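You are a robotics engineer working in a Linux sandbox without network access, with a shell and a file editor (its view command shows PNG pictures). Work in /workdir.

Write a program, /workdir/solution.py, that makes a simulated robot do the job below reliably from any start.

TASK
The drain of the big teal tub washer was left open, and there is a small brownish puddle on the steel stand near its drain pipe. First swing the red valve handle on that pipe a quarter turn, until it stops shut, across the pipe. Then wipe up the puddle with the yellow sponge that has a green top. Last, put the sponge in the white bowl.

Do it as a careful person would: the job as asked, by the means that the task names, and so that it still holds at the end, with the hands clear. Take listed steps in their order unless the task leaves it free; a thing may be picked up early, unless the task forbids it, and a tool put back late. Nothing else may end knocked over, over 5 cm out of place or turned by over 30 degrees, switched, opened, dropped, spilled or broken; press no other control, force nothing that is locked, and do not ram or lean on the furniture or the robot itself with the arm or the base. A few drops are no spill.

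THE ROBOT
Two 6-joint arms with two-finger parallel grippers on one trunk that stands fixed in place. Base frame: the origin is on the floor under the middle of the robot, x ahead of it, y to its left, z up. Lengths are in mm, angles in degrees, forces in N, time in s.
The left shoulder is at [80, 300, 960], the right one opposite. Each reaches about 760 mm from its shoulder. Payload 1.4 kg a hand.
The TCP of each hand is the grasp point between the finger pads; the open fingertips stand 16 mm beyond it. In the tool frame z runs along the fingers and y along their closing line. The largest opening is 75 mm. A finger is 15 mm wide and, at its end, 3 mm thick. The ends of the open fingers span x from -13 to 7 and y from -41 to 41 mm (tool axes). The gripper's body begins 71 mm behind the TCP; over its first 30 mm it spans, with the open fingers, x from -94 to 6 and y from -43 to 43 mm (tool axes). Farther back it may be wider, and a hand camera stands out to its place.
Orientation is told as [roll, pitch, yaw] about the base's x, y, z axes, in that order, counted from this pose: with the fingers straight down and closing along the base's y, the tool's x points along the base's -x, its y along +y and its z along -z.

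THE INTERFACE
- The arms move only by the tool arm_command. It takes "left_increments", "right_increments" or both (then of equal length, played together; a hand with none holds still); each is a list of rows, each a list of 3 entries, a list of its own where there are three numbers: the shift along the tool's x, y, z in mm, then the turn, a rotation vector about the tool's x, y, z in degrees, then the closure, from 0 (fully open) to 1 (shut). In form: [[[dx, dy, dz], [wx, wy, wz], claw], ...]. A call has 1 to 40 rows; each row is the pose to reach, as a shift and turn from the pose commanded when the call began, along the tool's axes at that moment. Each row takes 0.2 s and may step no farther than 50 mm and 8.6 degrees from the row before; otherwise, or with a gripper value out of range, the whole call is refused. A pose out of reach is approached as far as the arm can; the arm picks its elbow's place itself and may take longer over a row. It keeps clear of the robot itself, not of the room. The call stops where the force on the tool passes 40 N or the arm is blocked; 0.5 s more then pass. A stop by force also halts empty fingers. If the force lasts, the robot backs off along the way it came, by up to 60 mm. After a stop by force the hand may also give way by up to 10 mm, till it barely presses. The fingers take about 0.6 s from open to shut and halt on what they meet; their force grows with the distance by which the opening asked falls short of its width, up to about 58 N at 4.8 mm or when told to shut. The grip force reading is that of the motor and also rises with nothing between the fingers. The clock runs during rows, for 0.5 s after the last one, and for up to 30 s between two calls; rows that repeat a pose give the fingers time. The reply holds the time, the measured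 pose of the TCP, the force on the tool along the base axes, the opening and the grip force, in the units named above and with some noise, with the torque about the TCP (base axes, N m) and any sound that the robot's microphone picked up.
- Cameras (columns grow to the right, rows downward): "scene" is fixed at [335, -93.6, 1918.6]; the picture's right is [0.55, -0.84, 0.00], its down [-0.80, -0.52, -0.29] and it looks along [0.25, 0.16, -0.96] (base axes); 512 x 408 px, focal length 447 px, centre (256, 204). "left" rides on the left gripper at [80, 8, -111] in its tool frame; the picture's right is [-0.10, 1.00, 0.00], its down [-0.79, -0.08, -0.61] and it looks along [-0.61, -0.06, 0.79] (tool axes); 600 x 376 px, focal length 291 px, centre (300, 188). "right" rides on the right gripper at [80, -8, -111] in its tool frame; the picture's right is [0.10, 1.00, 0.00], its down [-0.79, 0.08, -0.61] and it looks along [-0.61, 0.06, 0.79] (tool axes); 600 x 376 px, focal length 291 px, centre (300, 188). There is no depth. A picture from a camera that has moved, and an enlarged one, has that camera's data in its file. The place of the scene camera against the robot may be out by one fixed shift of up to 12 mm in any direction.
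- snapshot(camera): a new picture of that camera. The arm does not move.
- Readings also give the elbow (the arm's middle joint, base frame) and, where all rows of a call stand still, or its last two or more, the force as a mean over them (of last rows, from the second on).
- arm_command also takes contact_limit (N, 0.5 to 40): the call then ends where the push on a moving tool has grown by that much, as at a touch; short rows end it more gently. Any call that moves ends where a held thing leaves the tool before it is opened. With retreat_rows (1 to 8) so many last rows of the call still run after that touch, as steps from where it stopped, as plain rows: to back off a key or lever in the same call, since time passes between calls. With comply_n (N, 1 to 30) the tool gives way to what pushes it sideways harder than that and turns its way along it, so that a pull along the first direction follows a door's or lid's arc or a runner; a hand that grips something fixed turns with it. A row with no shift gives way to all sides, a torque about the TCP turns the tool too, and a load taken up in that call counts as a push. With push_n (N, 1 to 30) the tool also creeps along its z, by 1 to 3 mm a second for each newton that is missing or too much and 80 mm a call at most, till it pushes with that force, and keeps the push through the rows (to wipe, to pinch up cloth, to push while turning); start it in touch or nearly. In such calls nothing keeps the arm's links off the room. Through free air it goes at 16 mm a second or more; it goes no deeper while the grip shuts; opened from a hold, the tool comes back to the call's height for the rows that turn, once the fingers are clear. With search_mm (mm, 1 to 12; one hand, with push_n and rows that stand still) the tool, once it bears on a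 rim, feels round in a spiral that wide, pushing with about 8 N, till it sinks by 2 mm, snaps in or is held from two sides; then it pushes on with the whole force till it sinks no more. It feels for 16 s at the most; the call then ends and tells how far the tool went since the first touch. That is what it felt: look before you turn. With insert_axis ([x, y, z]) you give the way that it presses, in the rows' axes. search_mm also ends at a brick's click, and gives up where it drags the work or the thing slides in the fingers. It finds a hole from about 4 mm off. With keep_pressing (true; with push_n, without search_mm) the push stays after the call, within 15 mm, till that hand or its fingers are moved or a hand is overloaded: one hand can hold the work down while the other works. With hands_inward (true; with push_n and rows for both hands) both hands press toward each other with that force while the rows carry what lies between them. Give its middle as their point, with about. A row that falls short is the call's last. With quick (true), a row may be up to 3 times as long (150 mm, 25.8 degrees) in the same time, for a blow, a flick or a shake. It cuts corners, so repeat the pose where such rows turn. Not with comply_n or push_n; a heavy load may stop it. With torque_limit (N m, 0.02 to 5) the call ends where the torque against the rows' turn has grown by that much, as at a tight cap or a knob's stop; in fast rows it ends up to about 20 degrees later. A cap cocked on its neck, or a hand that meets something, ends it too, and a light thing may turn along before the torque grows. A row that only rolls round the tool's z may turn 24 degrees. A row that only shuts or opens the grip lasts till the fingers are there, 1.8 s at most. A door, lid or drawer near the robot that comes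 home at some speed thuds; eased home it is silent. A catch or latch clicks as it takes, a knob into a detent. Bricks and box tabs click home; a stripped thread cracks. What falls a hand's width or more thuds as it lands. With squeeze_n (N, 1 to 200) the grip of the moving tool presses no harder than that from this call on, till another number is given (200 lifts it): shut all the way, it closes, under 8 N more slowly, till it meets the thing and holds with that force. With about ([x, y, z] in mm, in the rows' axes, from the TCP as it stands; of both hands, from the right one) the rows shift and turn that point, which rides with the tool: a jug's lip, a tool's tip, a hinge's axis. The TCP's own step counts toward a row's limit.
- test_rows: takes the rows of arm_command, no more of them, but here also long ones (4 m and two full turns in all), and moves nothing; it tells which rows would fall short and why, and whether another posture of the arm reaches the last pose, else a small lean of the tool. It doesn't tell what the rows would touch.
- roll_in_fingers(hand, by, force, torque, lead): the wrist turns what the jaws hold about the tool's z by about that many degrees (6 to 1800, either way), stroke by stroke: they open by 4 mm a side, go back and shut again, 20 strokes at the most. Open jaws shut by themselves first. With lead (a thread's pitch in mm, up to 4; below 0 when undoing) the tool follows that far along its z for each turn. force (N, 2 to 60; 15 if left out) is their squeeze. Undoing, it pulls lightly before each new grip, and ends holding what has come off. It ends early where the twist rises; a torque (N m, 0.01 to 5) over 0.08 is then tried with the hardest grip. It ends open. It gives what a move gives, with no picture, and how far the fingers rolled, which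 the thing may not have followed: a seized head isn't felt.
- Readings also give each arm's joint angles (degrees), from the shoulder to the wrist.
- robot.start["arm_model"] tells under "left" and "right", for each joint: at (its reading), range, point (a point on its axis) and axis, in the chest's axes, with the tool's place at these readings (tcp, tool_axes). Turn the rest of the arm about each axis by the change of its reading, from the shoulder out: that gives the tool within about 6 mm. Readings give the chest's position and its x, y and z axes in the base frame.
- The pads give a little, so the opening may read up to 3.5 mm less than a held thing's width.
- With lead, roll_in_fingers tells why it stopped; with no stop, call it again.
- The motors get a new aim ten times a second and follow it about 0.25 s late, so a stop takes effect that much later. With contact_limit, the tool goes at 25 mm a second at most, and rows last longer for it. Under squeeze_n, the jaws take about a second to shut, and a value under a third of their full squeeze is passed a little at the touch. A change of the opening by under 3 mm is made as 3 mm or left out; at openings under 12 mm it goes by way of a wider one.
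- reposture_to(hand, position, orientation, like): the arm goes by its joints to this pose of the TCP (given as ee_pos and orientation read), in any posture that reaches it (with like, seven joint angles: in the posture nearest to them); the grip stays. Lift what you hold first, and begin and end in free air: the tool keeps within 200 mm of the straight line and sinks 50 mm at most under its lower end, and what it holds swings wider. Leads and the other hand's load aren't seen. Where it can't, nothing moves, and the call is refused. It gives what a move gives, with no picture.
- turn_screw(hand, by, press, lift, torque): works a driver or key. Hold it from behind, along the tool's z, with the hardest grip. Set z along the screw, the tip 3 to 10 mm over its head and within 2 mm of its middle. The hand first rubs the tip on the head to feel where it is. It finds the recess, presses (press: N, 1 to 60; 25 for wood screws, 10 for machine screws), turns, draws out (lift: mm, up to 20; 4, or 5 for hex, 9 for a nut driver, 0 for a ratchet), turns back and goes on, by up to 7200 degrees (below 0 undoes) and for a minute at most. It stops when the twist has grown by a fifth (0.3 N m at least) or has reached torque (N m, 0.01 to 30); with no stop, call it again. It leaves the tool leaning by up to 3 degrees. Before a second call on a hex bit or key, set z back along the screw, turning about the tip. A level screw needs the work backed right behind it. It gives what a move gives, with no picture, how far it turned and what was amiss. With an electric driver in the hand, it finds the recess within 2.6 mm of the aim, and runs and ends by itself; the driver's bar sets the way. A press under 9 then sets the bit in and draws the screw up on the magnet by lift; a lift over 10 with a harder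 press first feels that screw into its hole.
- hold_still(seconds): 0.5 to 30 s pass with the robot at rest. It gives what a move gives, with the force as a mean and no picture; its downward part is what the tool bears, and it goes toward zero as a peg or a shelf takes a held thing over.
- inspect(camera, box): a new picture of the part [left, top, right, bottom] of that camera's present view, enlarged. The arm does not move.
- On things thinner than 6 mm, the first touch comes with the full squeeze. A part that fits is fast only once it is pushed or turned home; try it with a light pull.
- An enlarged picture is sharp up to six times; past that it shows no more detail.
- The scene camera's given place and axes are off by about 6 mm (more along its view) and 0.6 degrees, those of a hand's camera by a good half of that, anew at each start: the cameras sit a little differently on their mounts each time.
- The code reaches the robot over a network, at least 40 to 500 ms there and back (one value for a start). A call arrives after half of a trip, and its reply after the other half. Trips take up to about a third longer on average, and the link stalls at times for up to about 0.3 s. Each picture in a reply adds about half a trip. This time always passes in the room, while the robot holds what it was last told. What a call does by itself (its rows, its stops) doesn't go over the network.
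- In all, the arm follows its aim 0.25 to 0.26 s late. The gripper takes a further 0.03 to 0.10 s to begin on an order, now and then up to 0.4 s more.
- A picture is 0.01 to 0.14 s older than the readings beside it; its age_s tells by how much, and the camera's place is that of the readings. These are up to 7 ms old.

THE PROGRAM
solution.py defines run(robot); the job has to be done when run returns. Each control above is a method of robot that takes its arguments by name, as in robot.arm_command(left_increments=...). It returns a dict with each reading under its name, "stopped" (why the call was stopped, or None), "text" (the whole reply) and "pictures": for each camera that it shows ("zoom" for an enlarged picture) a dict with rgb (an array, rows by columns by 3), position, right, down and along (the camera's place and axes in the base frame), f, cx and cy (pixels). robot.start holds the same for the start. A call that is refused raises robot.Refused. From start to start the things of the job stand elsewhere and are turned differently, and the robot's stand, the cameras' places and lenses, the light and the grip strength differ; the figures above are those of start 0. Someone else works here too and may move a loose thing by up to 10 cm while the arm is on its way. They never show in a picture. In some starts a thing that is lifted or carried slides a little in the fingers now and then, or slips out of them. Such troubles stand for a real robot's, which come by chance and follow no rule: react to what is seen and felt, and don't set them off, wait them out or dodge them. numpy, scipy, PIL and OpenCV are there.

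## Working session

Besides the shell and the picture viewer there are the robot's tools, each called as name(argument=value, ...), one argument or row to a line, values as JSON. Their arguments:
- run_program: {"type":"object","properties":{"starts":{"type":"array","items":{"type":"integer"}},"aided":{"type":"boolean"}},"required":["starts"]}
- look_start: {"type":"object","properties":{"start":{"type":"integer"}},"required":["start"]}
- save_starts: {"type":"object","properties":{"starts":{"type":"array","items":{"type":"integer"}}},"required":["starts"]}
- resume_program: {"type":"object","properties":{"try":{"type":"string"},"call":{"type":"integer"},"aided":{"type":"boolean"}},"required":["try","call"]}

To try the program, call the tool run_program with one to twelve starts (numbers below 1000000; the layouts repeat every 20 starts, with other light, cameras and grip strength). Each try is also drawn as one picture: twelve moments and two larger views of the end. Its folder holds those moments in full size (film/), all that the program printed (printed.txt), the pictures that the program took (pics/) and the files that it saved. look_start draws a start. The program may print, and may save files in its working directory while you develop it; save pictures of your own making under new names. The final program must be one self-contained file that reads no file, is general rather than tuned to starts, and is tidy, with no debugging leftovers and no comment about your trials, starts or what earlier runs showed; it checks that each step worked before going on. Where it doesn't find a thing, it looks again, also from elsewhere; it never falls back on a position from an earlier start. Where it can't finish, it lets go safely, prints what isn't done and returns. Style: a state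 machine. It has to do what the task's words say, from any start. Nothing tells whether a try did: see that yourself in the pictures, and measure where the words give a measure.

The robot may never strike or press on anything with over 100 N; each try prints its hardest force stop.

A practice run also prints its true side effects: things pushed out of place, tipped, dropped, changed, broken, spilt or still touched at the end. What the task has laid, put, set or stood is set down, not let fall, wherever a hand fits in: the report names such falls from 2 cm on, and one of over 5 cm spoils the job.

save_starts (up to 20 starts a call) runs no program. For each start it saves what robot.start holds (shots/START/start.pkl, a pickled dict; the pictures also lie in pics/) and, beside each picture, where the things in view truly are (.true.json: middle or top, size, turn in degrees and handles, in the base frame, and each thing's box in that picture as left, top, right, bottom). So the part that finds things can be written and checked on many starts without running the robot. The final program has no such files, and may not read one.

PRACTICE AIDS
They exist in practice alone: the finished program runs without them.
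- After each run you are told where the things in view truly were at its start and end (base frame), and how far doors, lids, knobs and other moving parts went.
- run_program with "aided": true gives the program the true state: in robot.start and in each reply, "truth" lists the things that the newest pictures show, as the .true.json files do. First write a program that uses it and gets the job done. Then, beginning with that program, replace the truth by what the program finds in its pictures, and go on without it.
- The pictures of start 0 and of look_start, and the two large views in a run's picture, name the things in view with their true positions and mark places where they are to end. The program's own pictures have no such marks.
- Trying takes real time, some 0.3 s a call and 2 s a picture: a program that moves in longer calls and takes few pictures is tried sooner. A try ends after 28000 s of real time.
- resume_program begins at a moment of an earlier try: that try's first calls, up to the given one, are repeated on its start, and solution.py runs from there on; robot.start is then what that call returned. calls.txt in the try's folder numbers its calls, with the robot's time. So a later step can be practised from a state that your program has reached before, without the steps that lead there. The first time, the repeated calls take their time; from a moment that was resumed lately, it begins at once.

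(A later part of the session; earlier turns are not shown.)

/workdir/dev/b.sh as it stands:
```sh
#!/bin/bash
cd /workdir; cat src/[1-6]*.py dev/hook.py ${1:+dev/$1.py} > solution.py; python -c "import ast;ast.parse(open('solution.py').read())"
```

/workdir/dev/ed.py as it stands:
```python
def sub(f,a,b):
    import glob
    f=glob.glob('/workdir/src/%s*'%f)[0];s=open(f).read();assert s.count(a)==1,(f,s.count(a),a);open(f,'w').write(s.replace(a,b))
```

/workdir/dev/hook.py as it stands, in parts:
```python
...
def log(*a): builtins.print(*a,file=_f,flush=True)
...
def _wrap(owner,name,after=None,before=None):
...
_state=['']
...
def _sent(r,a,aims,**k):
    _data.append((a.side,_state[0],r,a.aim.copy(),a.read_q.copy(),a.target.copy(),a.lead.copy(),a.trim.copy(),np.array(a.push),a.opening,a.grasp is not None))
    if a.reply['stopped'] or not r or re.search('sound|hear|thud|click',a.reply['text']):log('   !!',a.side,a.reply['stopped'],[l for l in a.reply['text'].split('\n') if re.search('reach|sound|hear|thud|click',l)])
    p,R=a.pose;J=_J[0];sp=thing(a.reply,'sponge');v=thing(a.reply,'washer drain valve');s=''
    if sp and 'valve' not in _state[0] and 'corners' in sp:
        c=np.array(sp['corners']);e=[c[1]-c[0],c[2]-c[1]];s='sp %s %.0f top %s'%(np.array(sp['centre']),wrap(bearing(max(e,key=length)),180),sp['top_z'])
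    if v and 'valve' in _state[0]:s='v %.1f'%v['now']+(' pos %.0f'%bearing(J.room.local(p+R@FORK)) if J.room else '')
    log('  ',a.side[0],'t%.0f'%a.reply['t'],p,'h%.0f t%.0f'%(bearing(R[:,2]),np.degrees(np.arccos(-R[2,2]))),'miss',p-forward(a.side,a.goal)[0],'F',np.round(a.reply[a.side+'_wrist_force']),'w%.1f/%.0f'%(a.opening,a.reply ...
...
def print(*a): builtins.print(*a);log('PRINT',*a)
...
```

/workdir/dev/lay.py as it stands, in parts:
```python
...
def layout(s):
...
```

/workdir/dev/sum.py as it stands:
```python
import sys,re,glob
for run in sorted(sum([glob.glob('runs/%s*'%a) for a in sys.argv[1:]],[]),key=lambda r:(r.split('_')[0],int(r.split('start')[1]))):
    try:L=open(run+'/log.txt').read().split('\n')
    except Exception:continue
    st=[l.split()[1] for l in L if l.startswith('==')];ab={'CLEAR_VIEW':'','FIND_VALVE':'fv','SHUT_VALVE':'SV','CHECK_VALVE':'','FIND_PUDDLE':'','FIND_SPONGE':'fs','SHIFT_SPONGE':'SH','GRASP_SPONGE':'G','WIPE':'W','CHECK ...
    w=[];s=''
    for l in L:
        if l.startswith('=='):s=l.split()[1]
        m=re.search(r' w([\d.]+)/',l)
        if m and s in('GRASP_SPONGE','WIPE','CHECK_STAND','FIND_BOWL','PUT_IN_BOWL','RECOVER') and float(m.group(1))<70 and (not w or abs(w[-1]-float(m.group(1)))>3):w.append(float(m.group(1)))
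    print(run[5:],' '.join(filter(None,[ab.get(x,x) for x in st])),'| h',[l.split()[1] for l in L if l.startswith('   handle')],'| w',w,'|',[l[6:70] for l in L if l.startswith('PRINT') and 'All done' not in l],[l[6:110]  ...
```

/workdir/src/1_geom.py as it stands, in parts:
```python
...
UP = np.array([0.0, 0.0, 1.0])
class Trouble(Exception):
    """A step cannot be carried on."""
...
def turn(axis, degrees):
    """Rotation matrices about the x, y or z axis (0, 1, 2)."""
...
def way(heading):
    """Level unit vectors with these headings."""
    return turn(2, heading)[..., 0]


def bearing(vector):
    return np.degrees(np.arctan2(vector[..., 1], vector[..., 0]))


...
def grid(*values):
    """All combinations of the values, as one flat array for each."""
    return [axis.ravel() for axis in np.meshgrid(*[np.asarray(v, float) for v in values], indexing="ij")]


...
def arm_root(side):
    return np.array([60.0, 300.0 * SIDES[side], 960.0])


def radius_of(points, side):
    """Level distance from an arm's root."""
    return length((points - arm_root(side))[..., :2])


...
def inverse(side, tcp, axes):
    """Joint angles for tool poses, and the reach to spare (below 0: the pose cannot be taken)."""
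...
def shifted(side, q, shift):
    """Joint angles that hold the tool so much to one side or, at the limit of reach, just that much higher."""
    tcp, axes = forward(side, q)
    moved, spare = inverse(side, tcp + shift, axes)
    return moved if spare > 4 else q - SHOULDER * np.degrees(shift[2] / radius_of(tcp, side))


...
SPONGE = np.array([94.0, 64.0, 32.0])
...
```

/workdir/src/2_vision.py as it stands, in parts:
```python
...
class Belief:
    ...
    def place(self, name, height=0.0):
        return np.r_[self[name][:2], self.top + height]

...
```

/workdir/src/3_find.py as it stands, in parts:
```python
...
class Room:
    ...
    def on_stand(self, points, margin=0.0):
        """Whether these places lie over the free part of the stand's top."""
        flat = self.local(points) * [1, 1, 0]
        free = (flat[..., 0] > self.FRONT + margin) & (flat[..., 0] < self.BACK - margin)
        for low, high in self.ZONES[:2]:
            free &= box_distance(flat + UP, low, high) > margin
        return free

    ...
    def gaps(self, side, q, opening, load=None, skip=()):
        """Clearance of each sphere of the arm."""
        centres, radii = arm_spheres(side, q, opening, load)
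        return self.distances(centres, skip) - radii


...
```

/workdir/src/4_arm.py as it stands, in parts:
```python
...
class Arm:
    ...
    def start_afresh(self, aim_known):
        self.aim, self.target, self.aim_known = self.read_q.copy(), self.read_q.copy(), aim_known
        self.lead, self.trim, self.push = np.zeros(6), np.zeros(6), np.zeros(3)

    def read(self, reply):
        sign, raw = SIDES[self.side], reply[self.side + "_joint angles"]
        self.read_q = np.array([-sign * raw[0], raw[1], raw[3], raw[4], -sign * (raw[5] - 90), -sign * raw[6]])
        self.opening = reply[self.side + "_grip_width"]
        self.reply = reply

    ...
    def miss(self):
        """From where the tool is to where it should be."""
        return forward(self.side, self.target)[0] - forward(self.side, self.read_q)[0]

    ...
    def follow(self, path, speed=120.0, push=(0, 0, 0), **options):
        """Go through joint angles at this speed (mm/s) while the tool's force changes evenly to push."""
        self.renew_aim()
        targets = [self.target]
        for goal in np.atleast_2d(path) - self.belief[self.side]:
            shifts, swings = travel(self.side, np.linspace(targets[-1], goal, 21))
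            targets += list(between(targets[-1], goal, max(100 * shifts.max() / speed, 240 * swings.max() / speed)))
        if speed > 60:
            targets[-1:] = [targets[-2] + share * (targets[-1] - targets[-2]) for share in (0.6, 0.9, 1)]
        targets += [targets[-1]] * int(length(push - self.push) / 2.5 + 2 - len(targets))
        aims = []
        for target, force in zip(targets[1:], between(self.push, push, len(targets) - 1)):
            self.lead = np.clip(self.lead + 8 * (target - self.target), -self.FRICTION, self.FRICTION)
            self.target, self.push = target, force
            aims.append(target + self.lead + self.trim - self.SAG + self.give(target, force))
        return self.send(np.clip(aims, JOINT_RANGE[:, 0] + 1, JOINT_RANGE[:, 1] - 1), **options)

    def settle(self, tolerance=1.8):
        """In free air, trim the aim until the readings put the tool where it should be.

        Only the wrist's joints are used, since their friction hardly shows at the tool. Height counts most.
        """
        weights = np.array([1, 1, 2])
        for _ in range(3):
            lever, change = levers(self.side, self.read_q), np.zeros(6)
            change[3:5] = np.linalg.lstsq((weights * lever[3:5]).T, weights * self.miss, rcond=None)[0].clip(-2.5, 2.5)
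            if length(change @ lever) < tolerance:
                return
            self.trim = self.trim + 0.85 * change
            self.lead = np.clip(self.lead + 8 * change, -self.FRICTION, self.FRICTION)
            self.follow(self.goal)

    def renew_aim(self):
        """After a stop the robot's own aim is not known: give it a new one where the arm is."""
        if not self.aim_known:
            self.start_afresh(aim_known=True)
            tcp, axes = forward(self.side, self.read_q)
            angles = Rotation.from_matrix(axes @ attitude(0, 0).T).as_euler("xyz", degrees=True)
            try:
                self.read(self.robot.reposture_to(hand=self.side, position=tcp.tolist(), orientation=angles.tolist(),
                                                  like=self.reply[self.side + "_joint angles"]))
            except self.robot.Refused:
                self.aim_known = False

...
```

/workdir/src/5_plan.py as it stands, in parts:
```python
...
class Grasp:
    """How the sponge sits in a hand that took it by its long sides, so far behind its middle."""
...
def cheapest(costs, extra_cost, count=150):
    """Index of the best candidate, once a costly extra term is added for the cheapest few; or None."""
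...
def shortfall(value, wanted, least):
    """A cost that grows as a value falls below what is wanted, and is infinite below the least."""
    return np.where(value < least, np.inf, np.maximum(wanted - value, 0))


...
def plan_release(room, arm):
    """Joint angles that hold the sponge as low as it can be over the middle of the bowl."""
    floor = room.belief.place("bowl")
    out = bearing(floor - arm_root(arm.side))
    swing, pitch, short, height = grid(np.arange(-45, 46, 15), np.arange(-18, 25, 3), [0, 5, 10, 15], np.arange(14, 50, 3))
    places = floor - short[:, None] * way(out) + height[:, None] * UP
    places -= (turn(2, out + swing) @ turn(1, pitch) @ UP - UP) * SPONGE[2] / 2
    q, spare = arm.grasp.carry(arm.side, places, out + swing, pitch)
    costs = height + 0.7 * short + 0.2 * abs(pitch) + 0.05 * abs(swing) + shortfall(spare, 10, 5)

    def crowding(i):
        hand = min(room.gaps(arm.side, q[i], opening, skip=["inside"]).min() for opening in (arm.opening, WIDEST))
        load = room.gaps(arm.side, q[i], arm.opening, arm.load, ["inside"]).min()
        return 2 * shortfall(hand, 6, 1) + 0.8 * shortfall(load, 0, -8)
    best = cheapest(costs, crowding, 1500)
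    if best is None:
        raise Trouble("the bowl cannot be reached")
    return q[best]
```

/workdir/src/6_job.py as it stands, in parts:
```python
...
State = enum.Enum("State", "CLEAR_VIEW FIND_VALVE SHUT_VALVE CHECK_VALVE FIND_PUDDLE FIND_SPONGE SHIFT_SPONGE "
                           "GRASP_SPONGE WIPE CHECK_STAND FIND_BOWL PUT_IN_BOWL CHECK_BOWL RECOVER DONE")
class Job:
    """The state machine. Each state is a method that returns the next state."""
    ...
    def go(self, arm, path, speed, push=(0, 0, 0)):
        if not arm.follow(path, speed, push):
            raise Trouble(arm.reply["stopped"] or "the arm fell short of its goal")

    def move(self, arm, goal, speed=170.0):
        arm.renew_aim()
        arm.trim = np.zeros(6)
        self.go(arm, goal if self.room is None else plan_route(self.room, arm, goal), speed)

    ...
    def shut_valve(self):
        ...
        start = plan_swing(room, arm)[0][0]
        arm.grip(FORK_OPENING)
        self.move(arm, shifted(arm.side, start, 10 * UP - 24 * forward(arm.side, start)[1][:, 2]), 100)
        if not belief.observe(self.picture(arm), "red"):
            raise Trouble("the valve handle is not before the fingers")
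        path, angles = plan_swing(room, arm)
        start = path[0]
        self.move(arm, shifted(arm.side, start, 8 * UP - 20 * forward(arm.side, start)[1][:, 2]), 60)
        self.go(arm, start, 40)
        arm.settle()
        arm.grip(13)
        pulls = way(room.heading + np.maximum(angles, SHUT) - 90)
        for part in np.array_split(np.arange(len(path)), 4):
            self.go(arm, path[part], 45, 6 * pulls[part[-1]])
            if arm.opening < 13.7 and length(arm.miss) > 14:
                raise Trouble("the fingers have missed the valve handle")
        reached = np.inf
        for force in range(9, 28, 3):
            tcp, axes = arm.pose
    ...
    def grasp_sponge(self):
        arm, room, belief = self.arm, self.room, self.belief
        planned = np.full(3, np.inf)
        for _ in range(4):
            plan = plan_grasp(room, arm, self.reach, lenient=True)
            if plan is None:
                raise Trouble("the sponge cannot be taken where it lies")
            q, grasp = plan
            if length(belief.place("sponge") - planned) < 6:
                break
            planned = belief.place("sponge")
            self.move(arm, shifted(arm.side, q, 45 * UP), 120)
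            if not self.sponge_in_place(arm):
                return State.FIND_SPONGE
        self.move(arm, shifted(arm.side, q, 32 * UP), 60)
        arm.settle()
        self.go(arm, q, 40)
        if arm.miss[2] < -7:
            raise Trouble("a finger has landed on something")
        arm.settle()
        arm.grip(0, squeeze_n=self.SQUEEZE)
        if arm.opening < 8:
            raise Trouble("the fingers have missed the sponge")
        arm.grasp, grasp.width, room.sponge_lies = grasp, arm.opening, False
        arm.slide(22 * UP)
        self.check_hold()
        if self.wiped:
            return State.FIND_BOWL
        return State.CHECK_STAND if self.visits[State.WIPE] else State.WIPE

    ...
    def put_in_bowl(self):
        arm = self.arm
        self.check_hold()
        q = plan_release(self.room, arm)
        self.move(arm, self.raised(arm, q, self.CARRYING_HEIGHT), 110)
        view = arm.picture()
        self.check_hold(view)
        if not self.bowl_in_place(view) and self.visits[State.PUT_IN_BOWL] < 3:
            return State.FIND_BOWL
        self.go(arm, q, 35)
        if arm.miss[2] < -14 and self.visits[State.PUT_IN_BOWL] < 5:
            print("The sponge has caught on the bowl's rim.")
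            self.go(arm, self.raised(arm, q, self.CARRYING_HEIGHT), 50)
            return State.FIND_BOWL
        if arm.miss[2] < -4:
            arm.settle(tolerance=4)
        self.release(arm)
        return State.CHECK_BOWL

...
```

```bash
cd /workdir && tail -12 runs/018_start23/calls.txt && python - <<'E'
exec(open('dev/ed.py').read())
s=open('src/4_arm.py').read()
a=s.index('    def settle(');b=s.index('    def renew_aim(')
open('src/4_arm.py','w').write(s[:a]+s[b:])
sub(4,"self.lead, self.trim, self.push = np.zeros(6), np.zeros(6), np.zeros(3)","self.lead, self.push = np.zeros(6), np.zeros(3)")
sub(4,"target + self.lead + self.trim - self.SAG","target + self.lead - self.SAG")
sub(6,"        arm.trim = np.zeros(6)\n","")
sub(6,'''        self.go(arm, start, 40)
        arm.settle()
''','''        self.go(arm, start, 40)
''')
sub(6,'''        self.move(arm, shifted(arm.side, q, 32 * UP), 60)
        arm.settle()
        self.go(arm, q, 40)
''','''        self.move(arm, shifted(arm.side, q, 32 * UP), 60)
        self.go(arm, q, 40)
''')
sub(6,'''            raise Trouble("a finger has landed on something")
        arm.settle()
''','''            raise Trouble("a finger has landed on something")
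''')
sub(6,'''        if arm.miss[2] < -4:
            arm.settle(tolerance=4)
''','')
s=open('dev/hook.py').read().replace('a.trim.copy()','np.zeros(6)');open('dev/hook.py','w').write(s)
E
cat > solution.py <<'E'
def run(robot):
    def show(r,tag):
        for x in r.get('truth',[]):
            if x['name']=='sponge':print(tag,r['left_grip_width'],r['left_finger_force'],x['centre'],x['top_z'],r['stopped'])
    show(robot.start,'start')
    for w in (45,52,56,59,62,65,68,75):
        r=robot.arm_command(left_increments=[[[0,0,0],[0,0,0],1-w/75]]*5);show(r,w)
E
```

```text
90 148.5 s arm_command
91 149.6 s hold_still
92 149.8 s snapshot
93 150.0 s inspect
94 152.8 s arm_command
95 154.3 s arm_command
96 155.1 s reposture_to
97 157.2 s arm_command
98 161.3 s arm_command
99 161.4 s snapshot
100 162.5 s inspect
101 162.7 s inspect
```

resume_program(
  try="018_start23",
  call=94,
  aided=true,
)

```text
start 23: the program ran to its end; ended at 167 s after 8 calls; force stops 0; side effects: sponge was let fall 3 cm into its place; picture: runs/019_start23/film.png
truly, at the start (base frame, mm): washer drain valve middle [723.0, -180.0, 919.0], turned to 90.0 degrees (shut 0.0, open 90.0); sponge middle [628.0, 84.0, 878.0]; enamel bowl middle [810.0, 204.0, 890.0], turned -89.0 degrees; steel beaker middle [640.0, 500.0, 912.0], turned -180.0 degrees; steel beaker middle [640.0, 630.0, 912.0], turned -90.0 degrees
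truly, at the end (base frame, mm): washer drain valve middle [710.0, -193.0, 919.0], turned to -0.0 degrees (shut 0.0, open 90.0); sponge middle [807.0, 204.0, 894.0]; enamel bowl middle [810.0, 204.0, 890.0], turned -89.0 degrees; steriliser door middle [884.0, 245.0, 987.0], turned to -0.0 degrees (shut 0.0, open 105.0); washing tablet middle [880.0, 50.0, 869.0], turned -90.0 degrees; washing tablet middle [940.0, 50.0, 869.0], turned -90.0 degrees; steriliser key middle [940.0, 190.0, 1134.0], slid to -0.0 (shut 0.0, open 3.0); washing tablet middle [1000.0, 50.0, 869.0], turned -90.0 degrees; washing tablet middle [1060.0, 50.0, 869.0], turned -90.0 degrees; steel beaker middle [640.0, 500.0, 912.0], turned -180.0 degrees; backflush valve middle [973.0, 502.0, 922.0], turned to -0.0 degrees (shut 0.0, open 90.0); steel beaker middle [640.0, 630.0, 912.0], turned -90.0 degrees
truly, parts that move: washer drain valve turns from 0 (shut) to 90 (open) degrees: 90 at the start, -0 to 90 on the way, -0 at the end; washer lid turns from 0 (shut) to 92 (open) degrees: -0 at the start, -0 to -0 on the way, -0 at the end; steriliser door turns from 0 (shut) to 105 (open) degrees: 0 at the start, 0 to 0 on the way, -0 at the end; steriliser key slides from 0 (shut) to 3 (open) mm: -0 at the start, -0 to -0 on the way, -0 at the end; backflush valve turns from 0 (shut) to 90 (open) degrees: -0 at the start, -0 to -0 on the way, -0 at the end
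start 34.0 9.2 [803.0, 202.0, 921.0] 945.0 None
45 46.0 5.8 [803.0, 202.0, 922.0] 945.0 None
52 53.0 4.1 [804.0, 202.0, 924.0] 947.0 None
56 56.5 2.9 [804.0, 202.0, 924.0] 947.0 None
59 57.5 3.2 [804.0, 203.0, 924.0] 947.0 None
62 61.8 1.0 [804.0, 203.0, 924.0] 947.0 None
65 64.8 0.1 [807.0, 204.0, 894.0] 912.0 None
68 67.8 0.1 [807.0, 204.0, 894.0] 912.0 None
75 74.8 0.0 [807.0, 204.0, 894.0] 912.0 None
```

```bash
cd /workdir && cat > dev/t_rel.py <<'E'
import sys
exec(open('dev/lay.py').read().split("if __name__")[0])
for s,(t,b,h) in ((1,(54,24,21)),(3,(56,28,24)),(4,(54,20,21)),(4,(56,28,24)),(3,(56,34,24))):
    B,room,arm,_=layout(s);side=arm.side;arm.grasp=Grasp(t,b,h);arm.load=arm.grasp.spheres;arm.opening=33;room.sponge_lies=False
    floor=B.place('bowl');out=bearing(floor-arm_root(side))
    swing,pitch,short,height,roll=grid([0],np.arange(-24,10,2),np.arange(0,25,4),np.arange(24,50,2),[-20,-10,0,10,20])
    places=floor-short[:,None]*way(out)+height[:,None]*UP
    places-=(turn(2,out+swing)@turn(1,pitch)@UP-UP)*SPONGE[2]/2
    axes=turn(2,out+swing)@turn(1,pitch)@arm.grasp.lying.T@turn(2,roll)
    q,spare=inverse(side,places-axes@arm.grasp.foot,axes)
    R=[]
    for i in np.flatnonzero(spare>3):
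        hand=[room.gaps(side,q[i],o,skip=['inside']) for o in (33,68)];g=min(x.min() for x in hand);k=min(hand,key=lambda x:x.min()).argmin()
        load=room.gaps(side,q[i],33,arm.load,['inside']).min()
        R.append((height[i],short[i],pitch[i],roll[i],spare[i],g,load,k))
    R=np.array(R);print('layout',s,t,b,h)
    for gmin in (6,3,1):
        for rolls in (0,20):
            ok=R[(R[:,5]>=gmin)&(R[:,6]>-5)&(abs(R[:,3])<=rolls)]
            if len(ok):print('  gap',gmin,rolls,ok[np.lexsort((ok[:,1],ok[:,0]))][0])
E
python dev/t_rel.py
```

```text
layout 1 54 24 21
  gap 6 0 [ 44.   0. -12.   0.  14.   6.   8.   4.]
  gap 6 20 [ 44.   0. -12.   0.  14.   6.   8.   4.]
  gap 3 0 [ 40.   0. -10.   0.   9.   4.   6.  29.]
  gap 3 20 [ 40.   0. -10.   0.   9.   4.   6.  29.]
  gap 1 0 [36.  0. -8.  0.  3.  2.  5.  5.]
  gap 1 20 [36.  0. -8.  0.  3.  2.  5.  5.]
layout 3 56 28 24
  gap 6 0 [ 44.   4. -10.   0.   4.   7.   5.   4.]
  gap 6 20 [ 44.   4. -10.   0.   4.   7.   5.   4.]
  gap 3 0 [ 42.   0. -12.   0.   7.   4.   7.  28.]
  gap 3 20 [ 42.   0. -12.   0.   7.   4.   7.  28.]
  gap 1 0 [36.  8. -8.  0.  3.  1. -2. 28.]
  gap 1 20 [36.  8. -8.  0.  3.  1. -2. 28.]
layout 4 54 20 21
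  gap 6 0 [40.  0. -8.  0.  3.  6.  6.  5.]
  gap 6 20 [40.  0. -8.  0.  3.  6.  6.  5.]
  gap 3 0 [38.  0. -8.  0.  4.  4.  6.  5.]
  gap 3 20 [38.  0. -8.  0.  4.  4.  6.  5.]
  gap 1 0 [34.  8. -6.  0.  6.  1. -2. 28.]
  gap 1 20 [34.  8. -6.  0.  6.  1. -2. 28.]
layout 4 56 28 24
  gap 6 0 [38.  0. -4.  0.  4.  6.  6.  4.]
  gap 6 20 [38.  0. -4.  0.  4.  6.  6.  4.]
  gap 3 0 [36.  0. -6.  0. 12.  3.  5. 28.]
  gap 3 20 [36.  0. -6.  0. 12.  3.  5. 28.]
  gap 1 0 [32.  0. -4.  0.  5.  2.  3.  4.]
  gap 1 20 [32.  0. -4.  0.  5.  2.  3.  4.]
layout 3 56 34 24
  gap 6 0 [ 46.   0. -10.   0.   6.   7.   4.  27.]
  gap 6 20 [ 46.   0. -10.   0.   6.   7.   4.  27.]
  gap 3 0 [ 42.   0. -10.   0.   7.   4.   7.   4.]
  gap 3 20 [ 42.   0. -10.   0.   7.   4.   7.   4.]
  gap 1 0 [ 40.   0. -10.   0.   7.   2.   5.   4.]
  gap 1 20 [ 40.   0. -10.   0.   7.   2.   5.   4.]
```

```bash
cd /workdir && python - <<'E'
exec(open('dev/ed.py').read())
sub(5,"np.arange(-18, 25, 3), [0, 5, 10, 15], np.arange(14, 50, 3))","np.arange(-18, 25, 3), [0, 4, 8, 14], np.arange(14, 51, 2))")
sub(5,"    costs = height + 0.7 * short + 0.2 * abs(pitch) + 0.05 * abs(swing) + shortfall(spare, 10, 5)\n","    costs = np.maximum(height, 3 * height - 64) + 0.7 * short + 0.2 * abs(pitch) + 0.05 * abs(swing) + shortfall(spare, 10, 4)\n")
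sub(5,"return 2 * shortfall(hand, 6, 1) + 0.8 * shortfall(load, 0, -8)","return 2 * shortfall(hand, 6, 2) + 0.8 * shortfall(load, 0, -8)")
sub(5,"    best = cheapest(costs, crowding, 1500)","    best = cheapest(costs, crowding, 4000)")
E
python dev/t_plan.py | sed 's/|.*| rel/rel/'
cat > dev/e13.py <<'E'
# faults: sponge moved before hover, drop on the way to the puddle, bowl moved before hover
_done=set();_rng=np.random.default_rng(int(time.time()))
def once(k):
    if k in _done:return False
    _done.add(k);log('FAULT',k);return True
def drop(self):
    a=self.arm;rows=lambda c:{a.side+'_increments':[[[0,0,0],[0,0,0],c]]*4}
    self.robot.arm_command(**rows(0));a.read(self.robot.arm_command(**rows(1)))
def shove(self,name,d):
    for _ in range(50):
        v=d*way(_rng.uniform(0,360))
        if self.room.on_stand(self.belief.place(name)+v,50) and radius_of(self.belief.place(name)+v,self.arm.side)<(660 if name=='sponge' else 750):break
    self.belief[name][:2]+=v[:2];log('  shove',v)
_wrap(Job,'grasp_sponge',None,lambda self:once('sponge early') and shove(self,'sponge',60))
_wrap(Job,'wipe',None,lambda self:once('drop') and drop(self))
_wrap(Job,'put_in_bowl',None,lambda self:once('bowl early') and shove(self,'bowl',70))
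E
cat > dev/e14.py <<'E'
# faults: sponge moved after hover, drop on the way to the bowl, bowl moved after hover
exec_=None
_done=set();_rng=np.random.default_rng(int(time.time()))
def once(k):
    if k in _done:return False
    _done.add(k);log('FAULT',k);return True
def drop(self):
    a=self.arm;rows=lambda c:{a.side+'_increments':[[[0,0,0],[0,0,0],c]]*4}
    self.robot.arm_command(**rows(0));a.read(self.robot.arm_command(**rows(1)))
def shove(self,name,d):
    for _ in range(50):
        v=d*way(_rng.uniform(0,360))
        if self.room.on_stand(self.belief.place(name)+v,50) and radius_of(self.belief.place(name)+v,self.arm.side)<(660 if name=='sponge' else 750):break
    self.belief[name][:2]+=v[:2];log('  shove',v)
_sip=Job.sponge_in_place
def sip(self,arm):
    if _state[0]=='grasp_sponge' and self.visits[State.GRASP_SPONGE]==1:
        if once('sponge late'):shove(self,'sponge',25)
        return True
    return _sip(self,arm)
Job.sponge_in_place=sip
def put(self):
    if once('drop'):drop(self)
    elif once('bowl late'):shove(self,'bowl',40)
_wrap(Job,'put_in_bowl',None,put)
_bip=Job.bowl_in_place
Job.bowl_in_place=lambda self,v:once('skip') or _bip(self,v)
E
dev/b.sh e13
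```

```text
0 rel r627 z47 h1 t49 j6 0 off1 foot26 gap6 2.5s
1 rel r714 z57 h3 t63 j6 0 off3 foot40 gap3 2.4s
2 rel r629 z43 h13 t42 j6 -0 off0 foot22 gap6 0.9s
3 rel r723 z60 h-7 t68 j6 0 off1 foot42 gap4 1.7s
4 rel r712 z56 h5 t63 j6 -0 off3 foot38 gap4 2.4s
5 rel r577 z39 h-11 t30 j6 0 off7 foot15 gap6 1.4s
6 rel r444 z37 h76 t30 j6 0 off3 foot16 gap6 0.6s
7 rel r586 z39 h-2 t33 j6 -0 off3 foot18 gap6 0.9s
8 rel r589 z39 h9 t33 j6 0 off4 foot19 gap6 1.2s
9 rel r573 z37 h6 t30 j6 0 off3 foot16 gap6 0.6s
10 rel r605 z39 h10 t36 j6 0 off2 foot18 gap5 1.1s
11 rel r590 z39 h6 t34 j6 -0 off3 foot18 gap6 1.0s
12 rel r371 z37 h67 t30 j6 -0 off3 foot16 gap6 0.7s
13 rel r664 z49 h-3 t52 j6 0 off0 foot28 gap6 1.8s
14 rel r584 z46 h-3 t33 j6 0 off6 foot19 gap6 1.9s
15 rel r671 z49 h5 t53 j6 -0 off3 foot28 gap6 1.1s
16 rel r594 z39 h9 t36 j6 -0 off2 foot18 gap5 1.3s
17 rel r543 z49 h-6 t32 j6 -0 off7 foot15 gap6 1.4s
18 rel r459 z37 h4 t31 j6 0 off4 foot17 gap6 1.2s
19 rel r631 z41 h-7 t42 j6 -0 off3 foot18 gap3 3.0s
```

run_program(
  starts=[0,2,6,8,16],
  aided=true,
)

```text
start 0: the program ran to its end; ended at 252 s after 146 calls; force stops 0; side effects: none; picture: runs/020_start0/film.png
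truly, at the start (base frame, mm): washer drain valve middle [673.0, -180.0, 919.0], turned to 90.0 degrees (shut 0.0, open 90.0); sponge middle [529.0, 144.0, 878.0]; enamel bowl middle [687.0, 308.0, 890.0], turned -119.0 degrees; steel beaker middle [590.0, 500.0, 912.0], turned -180.0 degrees; steel beaker middle [590.0, 630.0, 912.0], turned -90.0 degrees; blue flannel middle [633.0, -672.0, 865.0], its own corners [[533.0, -568.0, 865.0], [527.0, -765.0, 865.0], [726.0, -772.0, 865.0], [731.0, -575.0, 865.0]], 100% lying open
truly, at the end (base frame, mm): washer drain valve middle [660.0, -193.0, 919.0], turned to -0.0 degrees (shut 0.0, open 90.0); sponge middle [689.0, 308.0, 894.0]; enamel bowl middle [687.0, 308.0, 890.0], turned -119.0 degrees; steel beaker middle [590.0, 500.0, 912.0], turned -180.0 degrees; steel beaker middle [590.0, 630.0, 912.0], turned -90.0 degrees; blue flannel middle [633.0, -672.0, 865.0], its own corners [[533.0, -568.0, 865.0], [527.0, -765.0, 865.0], [726.0, -772.0, 865.0], [731.0, -575.0, 865.0]], 100% lying open
truly, parts that move: washer drain valve turns from 0 (shut) to 90 (open) degrees: 90 at the start, -0 to 90 on the way, -0 at the end; steriliser door turns from 0 (shut) to 105 (open) degrees: 0 at the start, 0 to 0 on the way, 0 at the end; washer lid turns from 0 (shut) to 92 (open) degrees: -0 at the start, -0 to -0 on the way, -0 at the end; washer crank turns from 0 (shut) to 360 (open) degrees: 0 at the start, 0 to 0 on the way, 0 at the end; steriliser key slides from 0 (shut) to 3 (open) mm: -0 at the start, -0 to -0 on the way, -0 at the end; backflush valve turns from 0 (shut) to 90 (open) degrees: -0 at the start, -0 to -0 on the way, -0 at the end; filter pump slides from 0 (shut) to 60 (open) mm: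 -0 at the start, -0 to -0 on the way, -0 at the end
WIPE: the sponge has slipped out
All done.

start 2: the program ran to its end; ended at 276 s after 182 calls; force stops 0; side effects: none; picture: runs/020_start2/film.png
truly, at the start (base frame, mm): washer drain valve middle [673.0, -80.0, 919.0], turned to 90.0 degrees (shut 0.0, open 90.0); sponge middle [617.0, 246.0, 878.0]; enamel bowl middle [672.0, 446.0, 890.0], turned 149.0 degrees; blue flannel middle [633.0, -572.0, 865.0], its own corners [[533.0, -468.0, 865.0], [527.0, -665.0, 865.0], [726.0, -672.0, 865.0], [731.0, -475.0, 865.0]], 100% lying open; steel beaker middle [590.0, 600.0, 912.0], turned -180.0 degrees; steriliser door middle [834.0, 345.0, 987.0], turned to 0.0 degrees (shut 0.0, open 105.0)
truly, at the end (base frame, mm): washer drain valve middle [660.0, -93.0, 919.0], turned to -0.0 degrees (shut 0.0, open 90.0); sponge middle [674.0, 444.0, 895.0]; enamel bowl middle [672.0, 446.0, 890.0], turned 149.0 degrees; steel beaker middle [590.0, 600.0, 912.0], turned -180.0 degrees; steel beaker middle [590.0, 730.0, 912.0], turned -90.0 degrees
truly, parts that move: washer drain valve turns from 0 (shut) to 90 (open) degrees: 90 at the start, -0 to 90 on the way, -0 at the end; steriliser door turns from 0 (shut) to 105 (open) degrees: 0 at the start, 0 to 0 on the way, 0 at the end; washer lid turns from 0 (shut) to 92 (open) degrees: -0 at the start, -0 to -0 on the way, -0 at the end; washer crank turns from 0 (shut) to 360 (open) degrees: 0 at the start, 0 to 0 on the way, 0 at the end; steriliser key slides from 0 (shut) to 3 (open) mm: -0 at the start, -0 to -0 on the way, -0 at the end; backflush valve turns from 0 (shut) to 90 (open) degrees: -0 at the start, -0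 to -0 on the way, -0 at the end; filter pump slides from 0 (shut) to 60 (open) mm: -0 at the start, -0 to -0 on the way, -0 at the end
WIPE: the sponge has slipped out
All done.

start 6: the program ran to its end; ended at 251 s after 146 calls; force stops 0; side effects: none; picture: runs/020_start6/film.png
truly, at the start (base frame, mm): washer drain valve middle [568.0, 384.0, 919.0], turned to 90.0 degrees (shut 0.0, open 90.0); sponge middle [368.0, 545.0, 878.0]; enamel bowl middle [168.0, 730.0, 890.0], turned 24.0 degrees; steel beaker middle [28.0, 806.0, 912.0], turned -135.0 degrees; steriliser door middle [381.0, 798.0, 987.0], turned to 0.0 degrees (shut 0.0, open 105.0); washing tablet middle [516.0, 658.0, 869.0], turned -45.0 degrees; steel beaker middle [-64.0, 898.0, 912.0], turned -45.0 degrees; washing tablet middle [559.0, 700.0, 869.0], turned -45.0 degrees
truly, at the end (base frame, mm): washer drain valve middle [568.0, 366.0, 919.0], turned to 0.0 degrees (shut 0.0, open 90.0); sponge middle [169.0, 729.0, 895.0]; enamel bowl middle [169.0, 731.0, 890.0], turned 24.0 degrees
truly, parts that move: washer drain valve turns from 0 (shut) to 90 (open) degrees: 90 at the start, -0 to 90 on the way, 0 at the end; steriliser door turns from 0 (shut) to 105 (open) degrees: 0 at the start, 0 to 0 on the way, 0 at the end; steriliser key slides from 0 (shut) to 3 (open) mm: -0 at the start, -0 to -0 on the way, -0 at the end; washer lid turns from 0 (shut) to 92 (open) degrees: -0 at the start, -0 to -0 on the way, -0 at the end; washer crank turns from 0 (shut) to 360 (open) degrees: 0 at the start, 0 to 0 on the way, 0 at the end; backflush valve turns from 0 (shut) to 90 (open) degrees: -0 at the start, -0 to -0 on the way, -0 at the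 end
WIPE: the sponge has slipped out
All done.

start 8: the program ran to its end; ended at 369 s after 248 calls; force stops 0; side effects: sponge was laid on the spill, not wiped over it; picture: runs/020_start8/film.png
truly, at the start (base frame, mm): washer drain valve middle [673.0, -130.0, 919.0], turned to 90.0 degrees (shut 0.0, open 90.0); sponge middle [601.0, 148.0, 878.0]; enamel bowl middle [641.0, 391.0, 890.0], turned -123.0 degrees; steel beaker middle [590.0, 550.0, 912.0], turned -180.0 degrees; blue flannel middle [633.0, -622.0, 865.0], its own corners [[533.0, -518.0, 865.0], [527.0, -715.0, 865.0], [726.0, -722.0, 865.0], [731.0, -525.0, 865.0]], 100% lying open; steel beaker middle [590.0, 680.0, 912.0], turned -90.0 degrees; steriliser door middle [834.0, 295.0, 987.0], turned to 0.0 degrees (shut 0.0, open 105.0)
truly, at the end (base frame, mm): washer drain valve middle [660.0, -143.0, 919.0], turned to -0.0 degrees (shut 0.0, open 90.0); sponge middle [571.0, 138.0, 878.0]; enamel bowl middle [641.0, 391.0, 890.0], turned -123.0 degrees; steel beaker middle [590.0, 550.0, 912.0], turned -180.0 degrees; steel beaker middle [590.0, 680.0, 912.0], turned -90.0 degrees; blue flannel middle [633.0, -622.0, 865.0], its own corners [[533.0, -518.0, 865.0], [527.0, -715.0, 865.0], [726.0, -722.0, 865.0], [731.0, -525.0, 865.0]], 100% lying open
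truly, parts that move: washer drain valve turns from 0 (shut) to 90 (open) degrees: 90 at the start, -0 to 90 on the way, -0 at the end; steriliser door turns from 0 (shut) to 105 (open) degrees: 0 at the start, 0 to 0 on the way, 0 at the end; washer lid turns from 0 (shut) to 92 (open) degrees: -0 at the start, -0 to -0 on the way, -0 at the end; washer crank turns from 0 (shut) to 360 (open) degrees: 0 at the start, 0 to 0 on the way, 0 at the end; steriliser key slides from 0 (shut) to 3 (open) mm: -0 at the start, -0 to -0 on the way, -0 at the end
WIPE: the sponge has slipped out
GRASP_SPONGE: a finger has landed on something
GRASP_SPONGE: a finger has landed on something
GRASP_SPONGE: a finger has landed on something
GRASP_SPONGE: a finger has landed on something
GRASP_SPONGE: a finger has landed on something
GRASP_SPONGE: a finger has landed on something
GRASP_SPONGE: a finger has landed on something
GRASP_SPONGE: a finger has landed on something
Not done: wiping up the puddle, putting the sponge in the bowl

start 16: the program ran to its end; ended at 390 s after 206 calls; force stops 0; side effects: none; picture: runs/020_start16/film.png
truly, at the start (base frame, mm): washer drain valve middle [623.0, -130.0, 919.0], turned to 90.0 degrees (shut 0.0, open 90.0); sponge middle [527.0, 245.0, 878.0]; enamel bowl middle [646.0, 396.0, 890.0], turned 104.0 degrees; steel beaker middle [540.0, 550.0, 912.0], turned -180.0 degrees; blue flannel middle [583.0, -622.0, 865.0], its own corners [[483.0, -518.0, 865.0], [477.0, -715.0, 865.0], [676.0, -722.0, 865.0], [681.0, -525.0, 865.0]], 100% lying open; steriliser door middle [784.0, 295.0, 987.0], turned to 0.0 degrees (shut 0.0, open 105.0); steel beaker middle [540.0, 680.0, 912.0], turned -90.0 degrees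; washing tablet middle [780.0, 100.0, 869.0], turned -90.0 degrees
truly, at the end (base frame, mm): washer drain valve middle [610.0, -143.0, 919.0], turned to -0.0 degrees (shut 0.0, open 90.0); sponge middle [645.0, 394.0, 894.0]; enamel bowl middle [646.0, 396.0, 890.0], turned 103.0 degrees; steel beaker middle [540.0, 550.0, 912.0], turned -180.0 degrees; steel beaker middle [540.0, 680.0, 912.0], turned -90.0 degrees
truly, parts that move: washer drain valve turns from 0 (shut) to 90 (open) degrees: 90 at the start, -0 to 90 on the way, -0 at the end; steriliser door turns from 0 (shut) to 105 (open) degrees: 0 at the start, 0 to 0 on the way, 0 at the end; washer lid turns from 0 (shut) to 92 (open) degrees: -0 at the start, -0 to -0 on the way, -0 at the end; washer crank turns from 0 (shut) to 360 (open) degrees: 0 at the start, 0 to 0 on the way, 0 at the end; steriliser key slides from 0 (shut) to 3 (open) mm: -0 at the start, -0 to -0 on the way, -0 at the end; backflush valve turns from 0 (shut) to 90 (open) degrees: -0 at the start, -0 to -0 on the way, -0 at the end; filter pump slides from 0 (shut) to 60 (open) mm: -0 at the start, -0 to -0 on the way, -0 at the end
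WIPE: the sponge has slipped out
PUT_IN_BOWL: the bowl cannot be reached
All done.
```

```bash
cd /workdir && python dev/sum.py 020 | cut -c1-200; sed -n '/FAULT sponge/,$p' runs/020_start8/log.txt | grep -v -E 'pic|bowl|obs .. (red|brown)' | head -75 | cut -c1-170
```

```text
020_start0 fv SV fs G fs G W REC fs G W P P cb | h ['-90.5'] | w [38.4, 0.0, 20.0, 37.8] | ['WIPE: the sponge has slipped out'] []
020_start2 fv SV fs G fs G W REC fs SH fs G W P P cb | h ['-90.6'] | w [35.6, 0.7, 20.8, 37.0] | ['WIPE: the sponge has slipped out'] []
020_start6 fv SV fs G fs G W REC fs G W P P P cb | h ['-90.1'] | w [35.7, 0.3, 20.3, 35.7] | ['WIPE: the sponge has slipped out'] []
020_start8 fv SV fs G fs G W REC fs G REC fs G REC fs G REC fs G REC fs G REC fs G REC fs G REC fs G REC REC | h ['-91.2'] | w [34.4, 0.0, 20.0] | ['WIPE: the sponge has slipped out', 'GRASP_SPONGE: a
020_start16 fv SV fs G fs G W REC fs G W P REC fs G P cb | h ['-91.1'] | w [35.6, 0.0, 20.0, 34.8] | ['WIPE: the sponge has slipped out', 'PUT_IN_BOWL: the bowl cannot be reached'] []
FAULT sponge early
  shove [11.6 58.9  0. ]
== GRASP_SPONGE t 84.0
   plan_grasp 0.1s (array([  0.,   0., -21.]), array([ 1. , 58.1, 49.1, 52.2, 51.1, 64.1]))
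   l t89 [612.8 205.5 928.7] h-73 t54 miss [-0.7  0.4  1.4] F [-4. -1. -1.] w75.1/0 sp [601. 148. 878.] -78 top 894.0
   obs 22 green False [ 8.  52.7] [613.5 205.  101.9] top 861.2
== FIND_SPONGE t 90.0
   l t96 [ 310.6  417.  1030.6] h25 t46 miss [0.2 0.3 4.7] F [ 2. -0.  2.] w75.1/0 sp [601. 148. 878.] -78 top 894.0
   obs 26 green True [0.3 0.1] [601.8 146.1 101.8] top 861.4
   l t101 [ 515.9  207.5 1056.9] h-36 t30 miss [-0.8 -0.  -1.3] F [-4.  0. -3.] w75.1/0 sp [601. 148. 878.] -78 top 894.0
   obs 27 green True [0.4 2.7] [602.7 146.2 101.8] top 862.3
   l t104 [537.1 145.9 989.5] h-1 t30 miss [-0.6 -1.2 -0.5] F [-3.  1.  0.] w75.1/0 sp [601. 148. 878.] -78 top 894.0
   obs 28 green True [0.2 0.1] [603.2 146.2 101.8] top 862.1
   plan_grasp 0.0s (array([ -0.,   0., -21.]), array([-6.7, 60.9, 40.8, 58.8, 44.8, 63.4]))
== GRASP_SPONGE t 105.2
   plan_grasp 0.0s (array([ -0.,   0., -21.]), array([-6.7, 60.9, 40.8, 58.8, 44.8, 63.4]))
   l t110 [610.1 145.1 927.1] h-74 t50 miss [ 2.5 -0.5  1. ] F [-8. -0. -2.] w75.1/0 sp [601. 148. 878.] -78 top 894.0
   obs 29 green True [0.3 0.3] [604.2 146.3 102.1] top 861.9
   plan_grasp 0.0s (array([ -0.,   0., -21.]), array([-6.7, 61. , 40.8, 58.5, 44.7, 63. ]))
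   l t113 [604.7 146.7 914.9] h-78 t48 miss [ 0.5  0.4 -0. ] F [ 5. -0.  3.] w75.1/0 sp [601. 148. 878.] -78 top 894.0
   l t114 [604.  147.8 884.4] h-78 t48 miss [-0.2  1.5  1.5] F [ 7. -0.  0.] w75.1/0 sp [601. 148. 878.] -78 top 894.0
   l t119 [605.1 147.6 889.7] h-77 t48 miss [1.  1.3 6.8] F [-3. -1. -0.] w34.4/9 sp [603. 148. 880.] -77 top 898.0
   l t120 [604.2 148.7 903.9] h-78 t48 miss [ 0.1  2.4 -1. ] F [-9. -0. -2.] w32.9/9 sp [600. 149. 893.] -78 top 913.0
FAULT drop
== WIPE t 128.7
   plan_wipe 0.0s 
   l t132 [590.6  -1.6 908. ] h-27 t49 miss [ 0.1 -2.3  7. ] F [-4.  3. -0.] w0.0/46 sp [571. 138. 878.] -78 top 894.0
PRINT WIPE: the sponge has slipped out
== RECOVER t 133.2
   l t135 [590.6  -1.6 908. ] h-27 t49 miss [ 0.1 -2.3  7. ] F [-0.  0.  2.] w20.0/0 sp [571. 138. 878.] -78 top 894.0
   l t136 [577.4   6.8 964.2] h-27 t49 miss [ 0.3 -0.7 10.1] F [-0.  1. -1.] w20.0/0 sp [571. 138. 878.] -78 top 894.0
   l t138 [577.    5.3 967.6] h-27 t49 miss [-0.1 -2.2 13.4] F [-0.  1. -2.] w75.1/0 sp [571. 138. 878.] -78 top 894.0
   l t143 [ 308.9  415.8 1032.1] h24 t46 miss [-1.5 -1.   6.2] F [2. 1. 2.] w75.1/0 sp [571. 138. 878.] -78 top 894.0
== FIND_SPONGE t 142.7
   obs 34 green True [0.3 0.1] [573.7 135.9 101.7] top 862.0
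   l t147 [ 489.3  200.  1065.3] h-38 t31 miss [-1.3 -0.2  6.4] F [-6. -0. -4.] w75.1/0 sp [571. 138. 878.] -78 top 894.0
   obs 35 green True [0.2 0.2] [574.  135.9 101.6] top 862.1
   l t150 [ 518.2  135.8 1002.7] h-4 t26 miss [-0.9 -2.6  7.7] F [-7.  3. -3.] w75.1/0 sp [571. 138. 878.] -78 top 894.0
   obs 36 green True [0.3 1.9] [574.3 135.8 101.7] top 862.1
   plan_grasp 0.0s (array([ -0.,   0., -21.]), array([-8.8, 51.3, 58.3, 50.5, 42.3, 61.7]))
== GRASP_SPONGE t 151.5
   plan_grasp 0.0s (array([ -0.,   0., -21.]), array([-8.8, 51.3, 58.3, 50.5, 42.3, 61.7]))
   l t156 [577.3 134.3 939.7] h-77 t47 miss [ 2.9 -1.5 11.6] F [-1.  0.  1.] w75.1/0 sp [571. 138. 878.] -78 top 894.0
   obs 37 green True [0.3 0.2] [573.9 136.1 101.7] top 862.1
   plan_grasp 0.0s (array([ -0.,   0., -21.]), array([-8.8, 51.1, 58.5, 50.4, 42.3, 61.7]))
   l t158 [573.8 134.7 925.5] h-77 t46 miss [-0.1 -1.3 10.4] F [3. 0. 1.] w75.1/0 sp [571. 138. 878.] -78 top 894.0
   l t160 [575.  134.3 890.7] h-77 t47 miss [ 1.1 -1.8  7.6] F [ 5. -1.  3.] w75.1/0 sp [571. 138. 878.] -78 top 894.0
PRINT GRASP_SPONGE: a finger has landed on something
== RECOVER t 160.1
   l t161 [575.  134.3 890.7] h-77 t47 miss [ 1.1 -1.8  7.6] F [-0.  0.  2.] w75.1/0 sp [571. 138. 878.] -78 top 894.0
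   l t163 [570.6 148.9 946.8] h-77 t46 miss [-0.1 -1.3 10. ] F [ 1. -1. -1.] w75.1/0 sp [571. 138. 878.] -78 top 894.0
   l t164 [570.6 148.9 946.8] h-77 t46 miss [-0.1 -1.3 10. ] F [ 1. -0. -1.] w75.1/0 sp [571. 138. 878.] -78 top 894.0
   l t170 [ 309.   416.1 1033.5] h24 t46 miss [-1.4 -0.7  7.6] F [2. 0. 2.] w75.1/0 sp [571. 138. 878.] -78 top 894.0
== FIND_SPONGE t 169.9
   obs 41 green True [0.3 0. ] [574.2 135.7 101.6] top 862.1
   l t175 [ 490.   200.  1065.5] h-37 t31 miss [-1.2  0.1  6.5] F [-4.  0. -2.] w75.1/0 sp [571. 138. 878.] -78 top 894.0
   obs 42 green True [0.2 0.3] [574.4 135.6 101.6] top 862.2
   l t178 [ 518.8  135.5 1002.5] h-3 t26 miss [-0.8 -2.7  7.4] F [-7.  3. -3.] w75.1/0 sp [571. 138. 878.] -78 top 894.0
   obs 43 green True [0.3 2.5] [574.8 135.4 101.7] top 862.2
   plan_grasp 0.0s (array([ -0.,   0., -21.]), array([-8.8, 51.4, 57.9, 50.7, 42.4, 61.7]))
== GRASP_SPONGE t 178.8
   plan_grasp 0.0s (array([ -0.,   0., -21.]), array([-8.8, 51.4, 57.9, 50.7, 42.4, 61.7]))
   l t183 [577.8 133.3 939.6] h-77 t47 miss [ 3.  -2.1 11.4] F [-5. -0. -1.] w75.1/0 sp [571. 138. 878.] -78 top 894.0
   obs 44 green True [0.3 0.4] [574.1 135.7 101.6] top 862.2
   plan_grasp 0.0s (array([ -0.,   0., -21.]), array([-8.8, 51.2, 58.3, 50.6, 42.4, 61.8]))
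   l t186 [574.4 133.8 923.4] h-78 t46 miss [ 0.4 -1.8  8.2] F [12. -1.  2.] w75.1/0 sp [571. 138. 878.] -78 top 894.0
   l t187 [576.1 134.5 893.2] h-77 t46 miss [ 2.1 -1.1 10. ] F [ 1. -0.  2.] w75.1/0 sp [571. 138. 878.] -78 top 894.0
PRINT GRASP_SPONGE: a finger has landed on something
== RECOVER t 187.4
   l t189 [575.7 134.6 892.6] h-78 t46 miss [ 1.7 -1.1  9.5] F [0. 0. 2.] w75.1/0 sp [571. 138. 878.] -78 top 894.0
   l t190 [571.1 147.6 947.1] h-78 t46 miss [ 0.1 -2.2 10.2] F [-2. -0. -3.] w75.1/0 sp [571. 138. 878.] -78 top 894.0
   l t192 [571.5 147.6 948.1] h-77 t47 miss [ 0.5 -2.3 11.2] F [ 5. -1. -0.] w75.1/0 sp [571. 138. 878.] -78 top 894.0
   l t197 [ 309.2  416.2 1034. ] h24 t46 miss [-1.2 -0.5  8.1] F [3. 1. 2.] w75.1/0 sp [571. 138. 878.] -78 top 894.0
== FIND_SPONGE t 197.3
   obs 48 green True [0.2 0. ] [574.7 135.4 101.6] top 862.2
```

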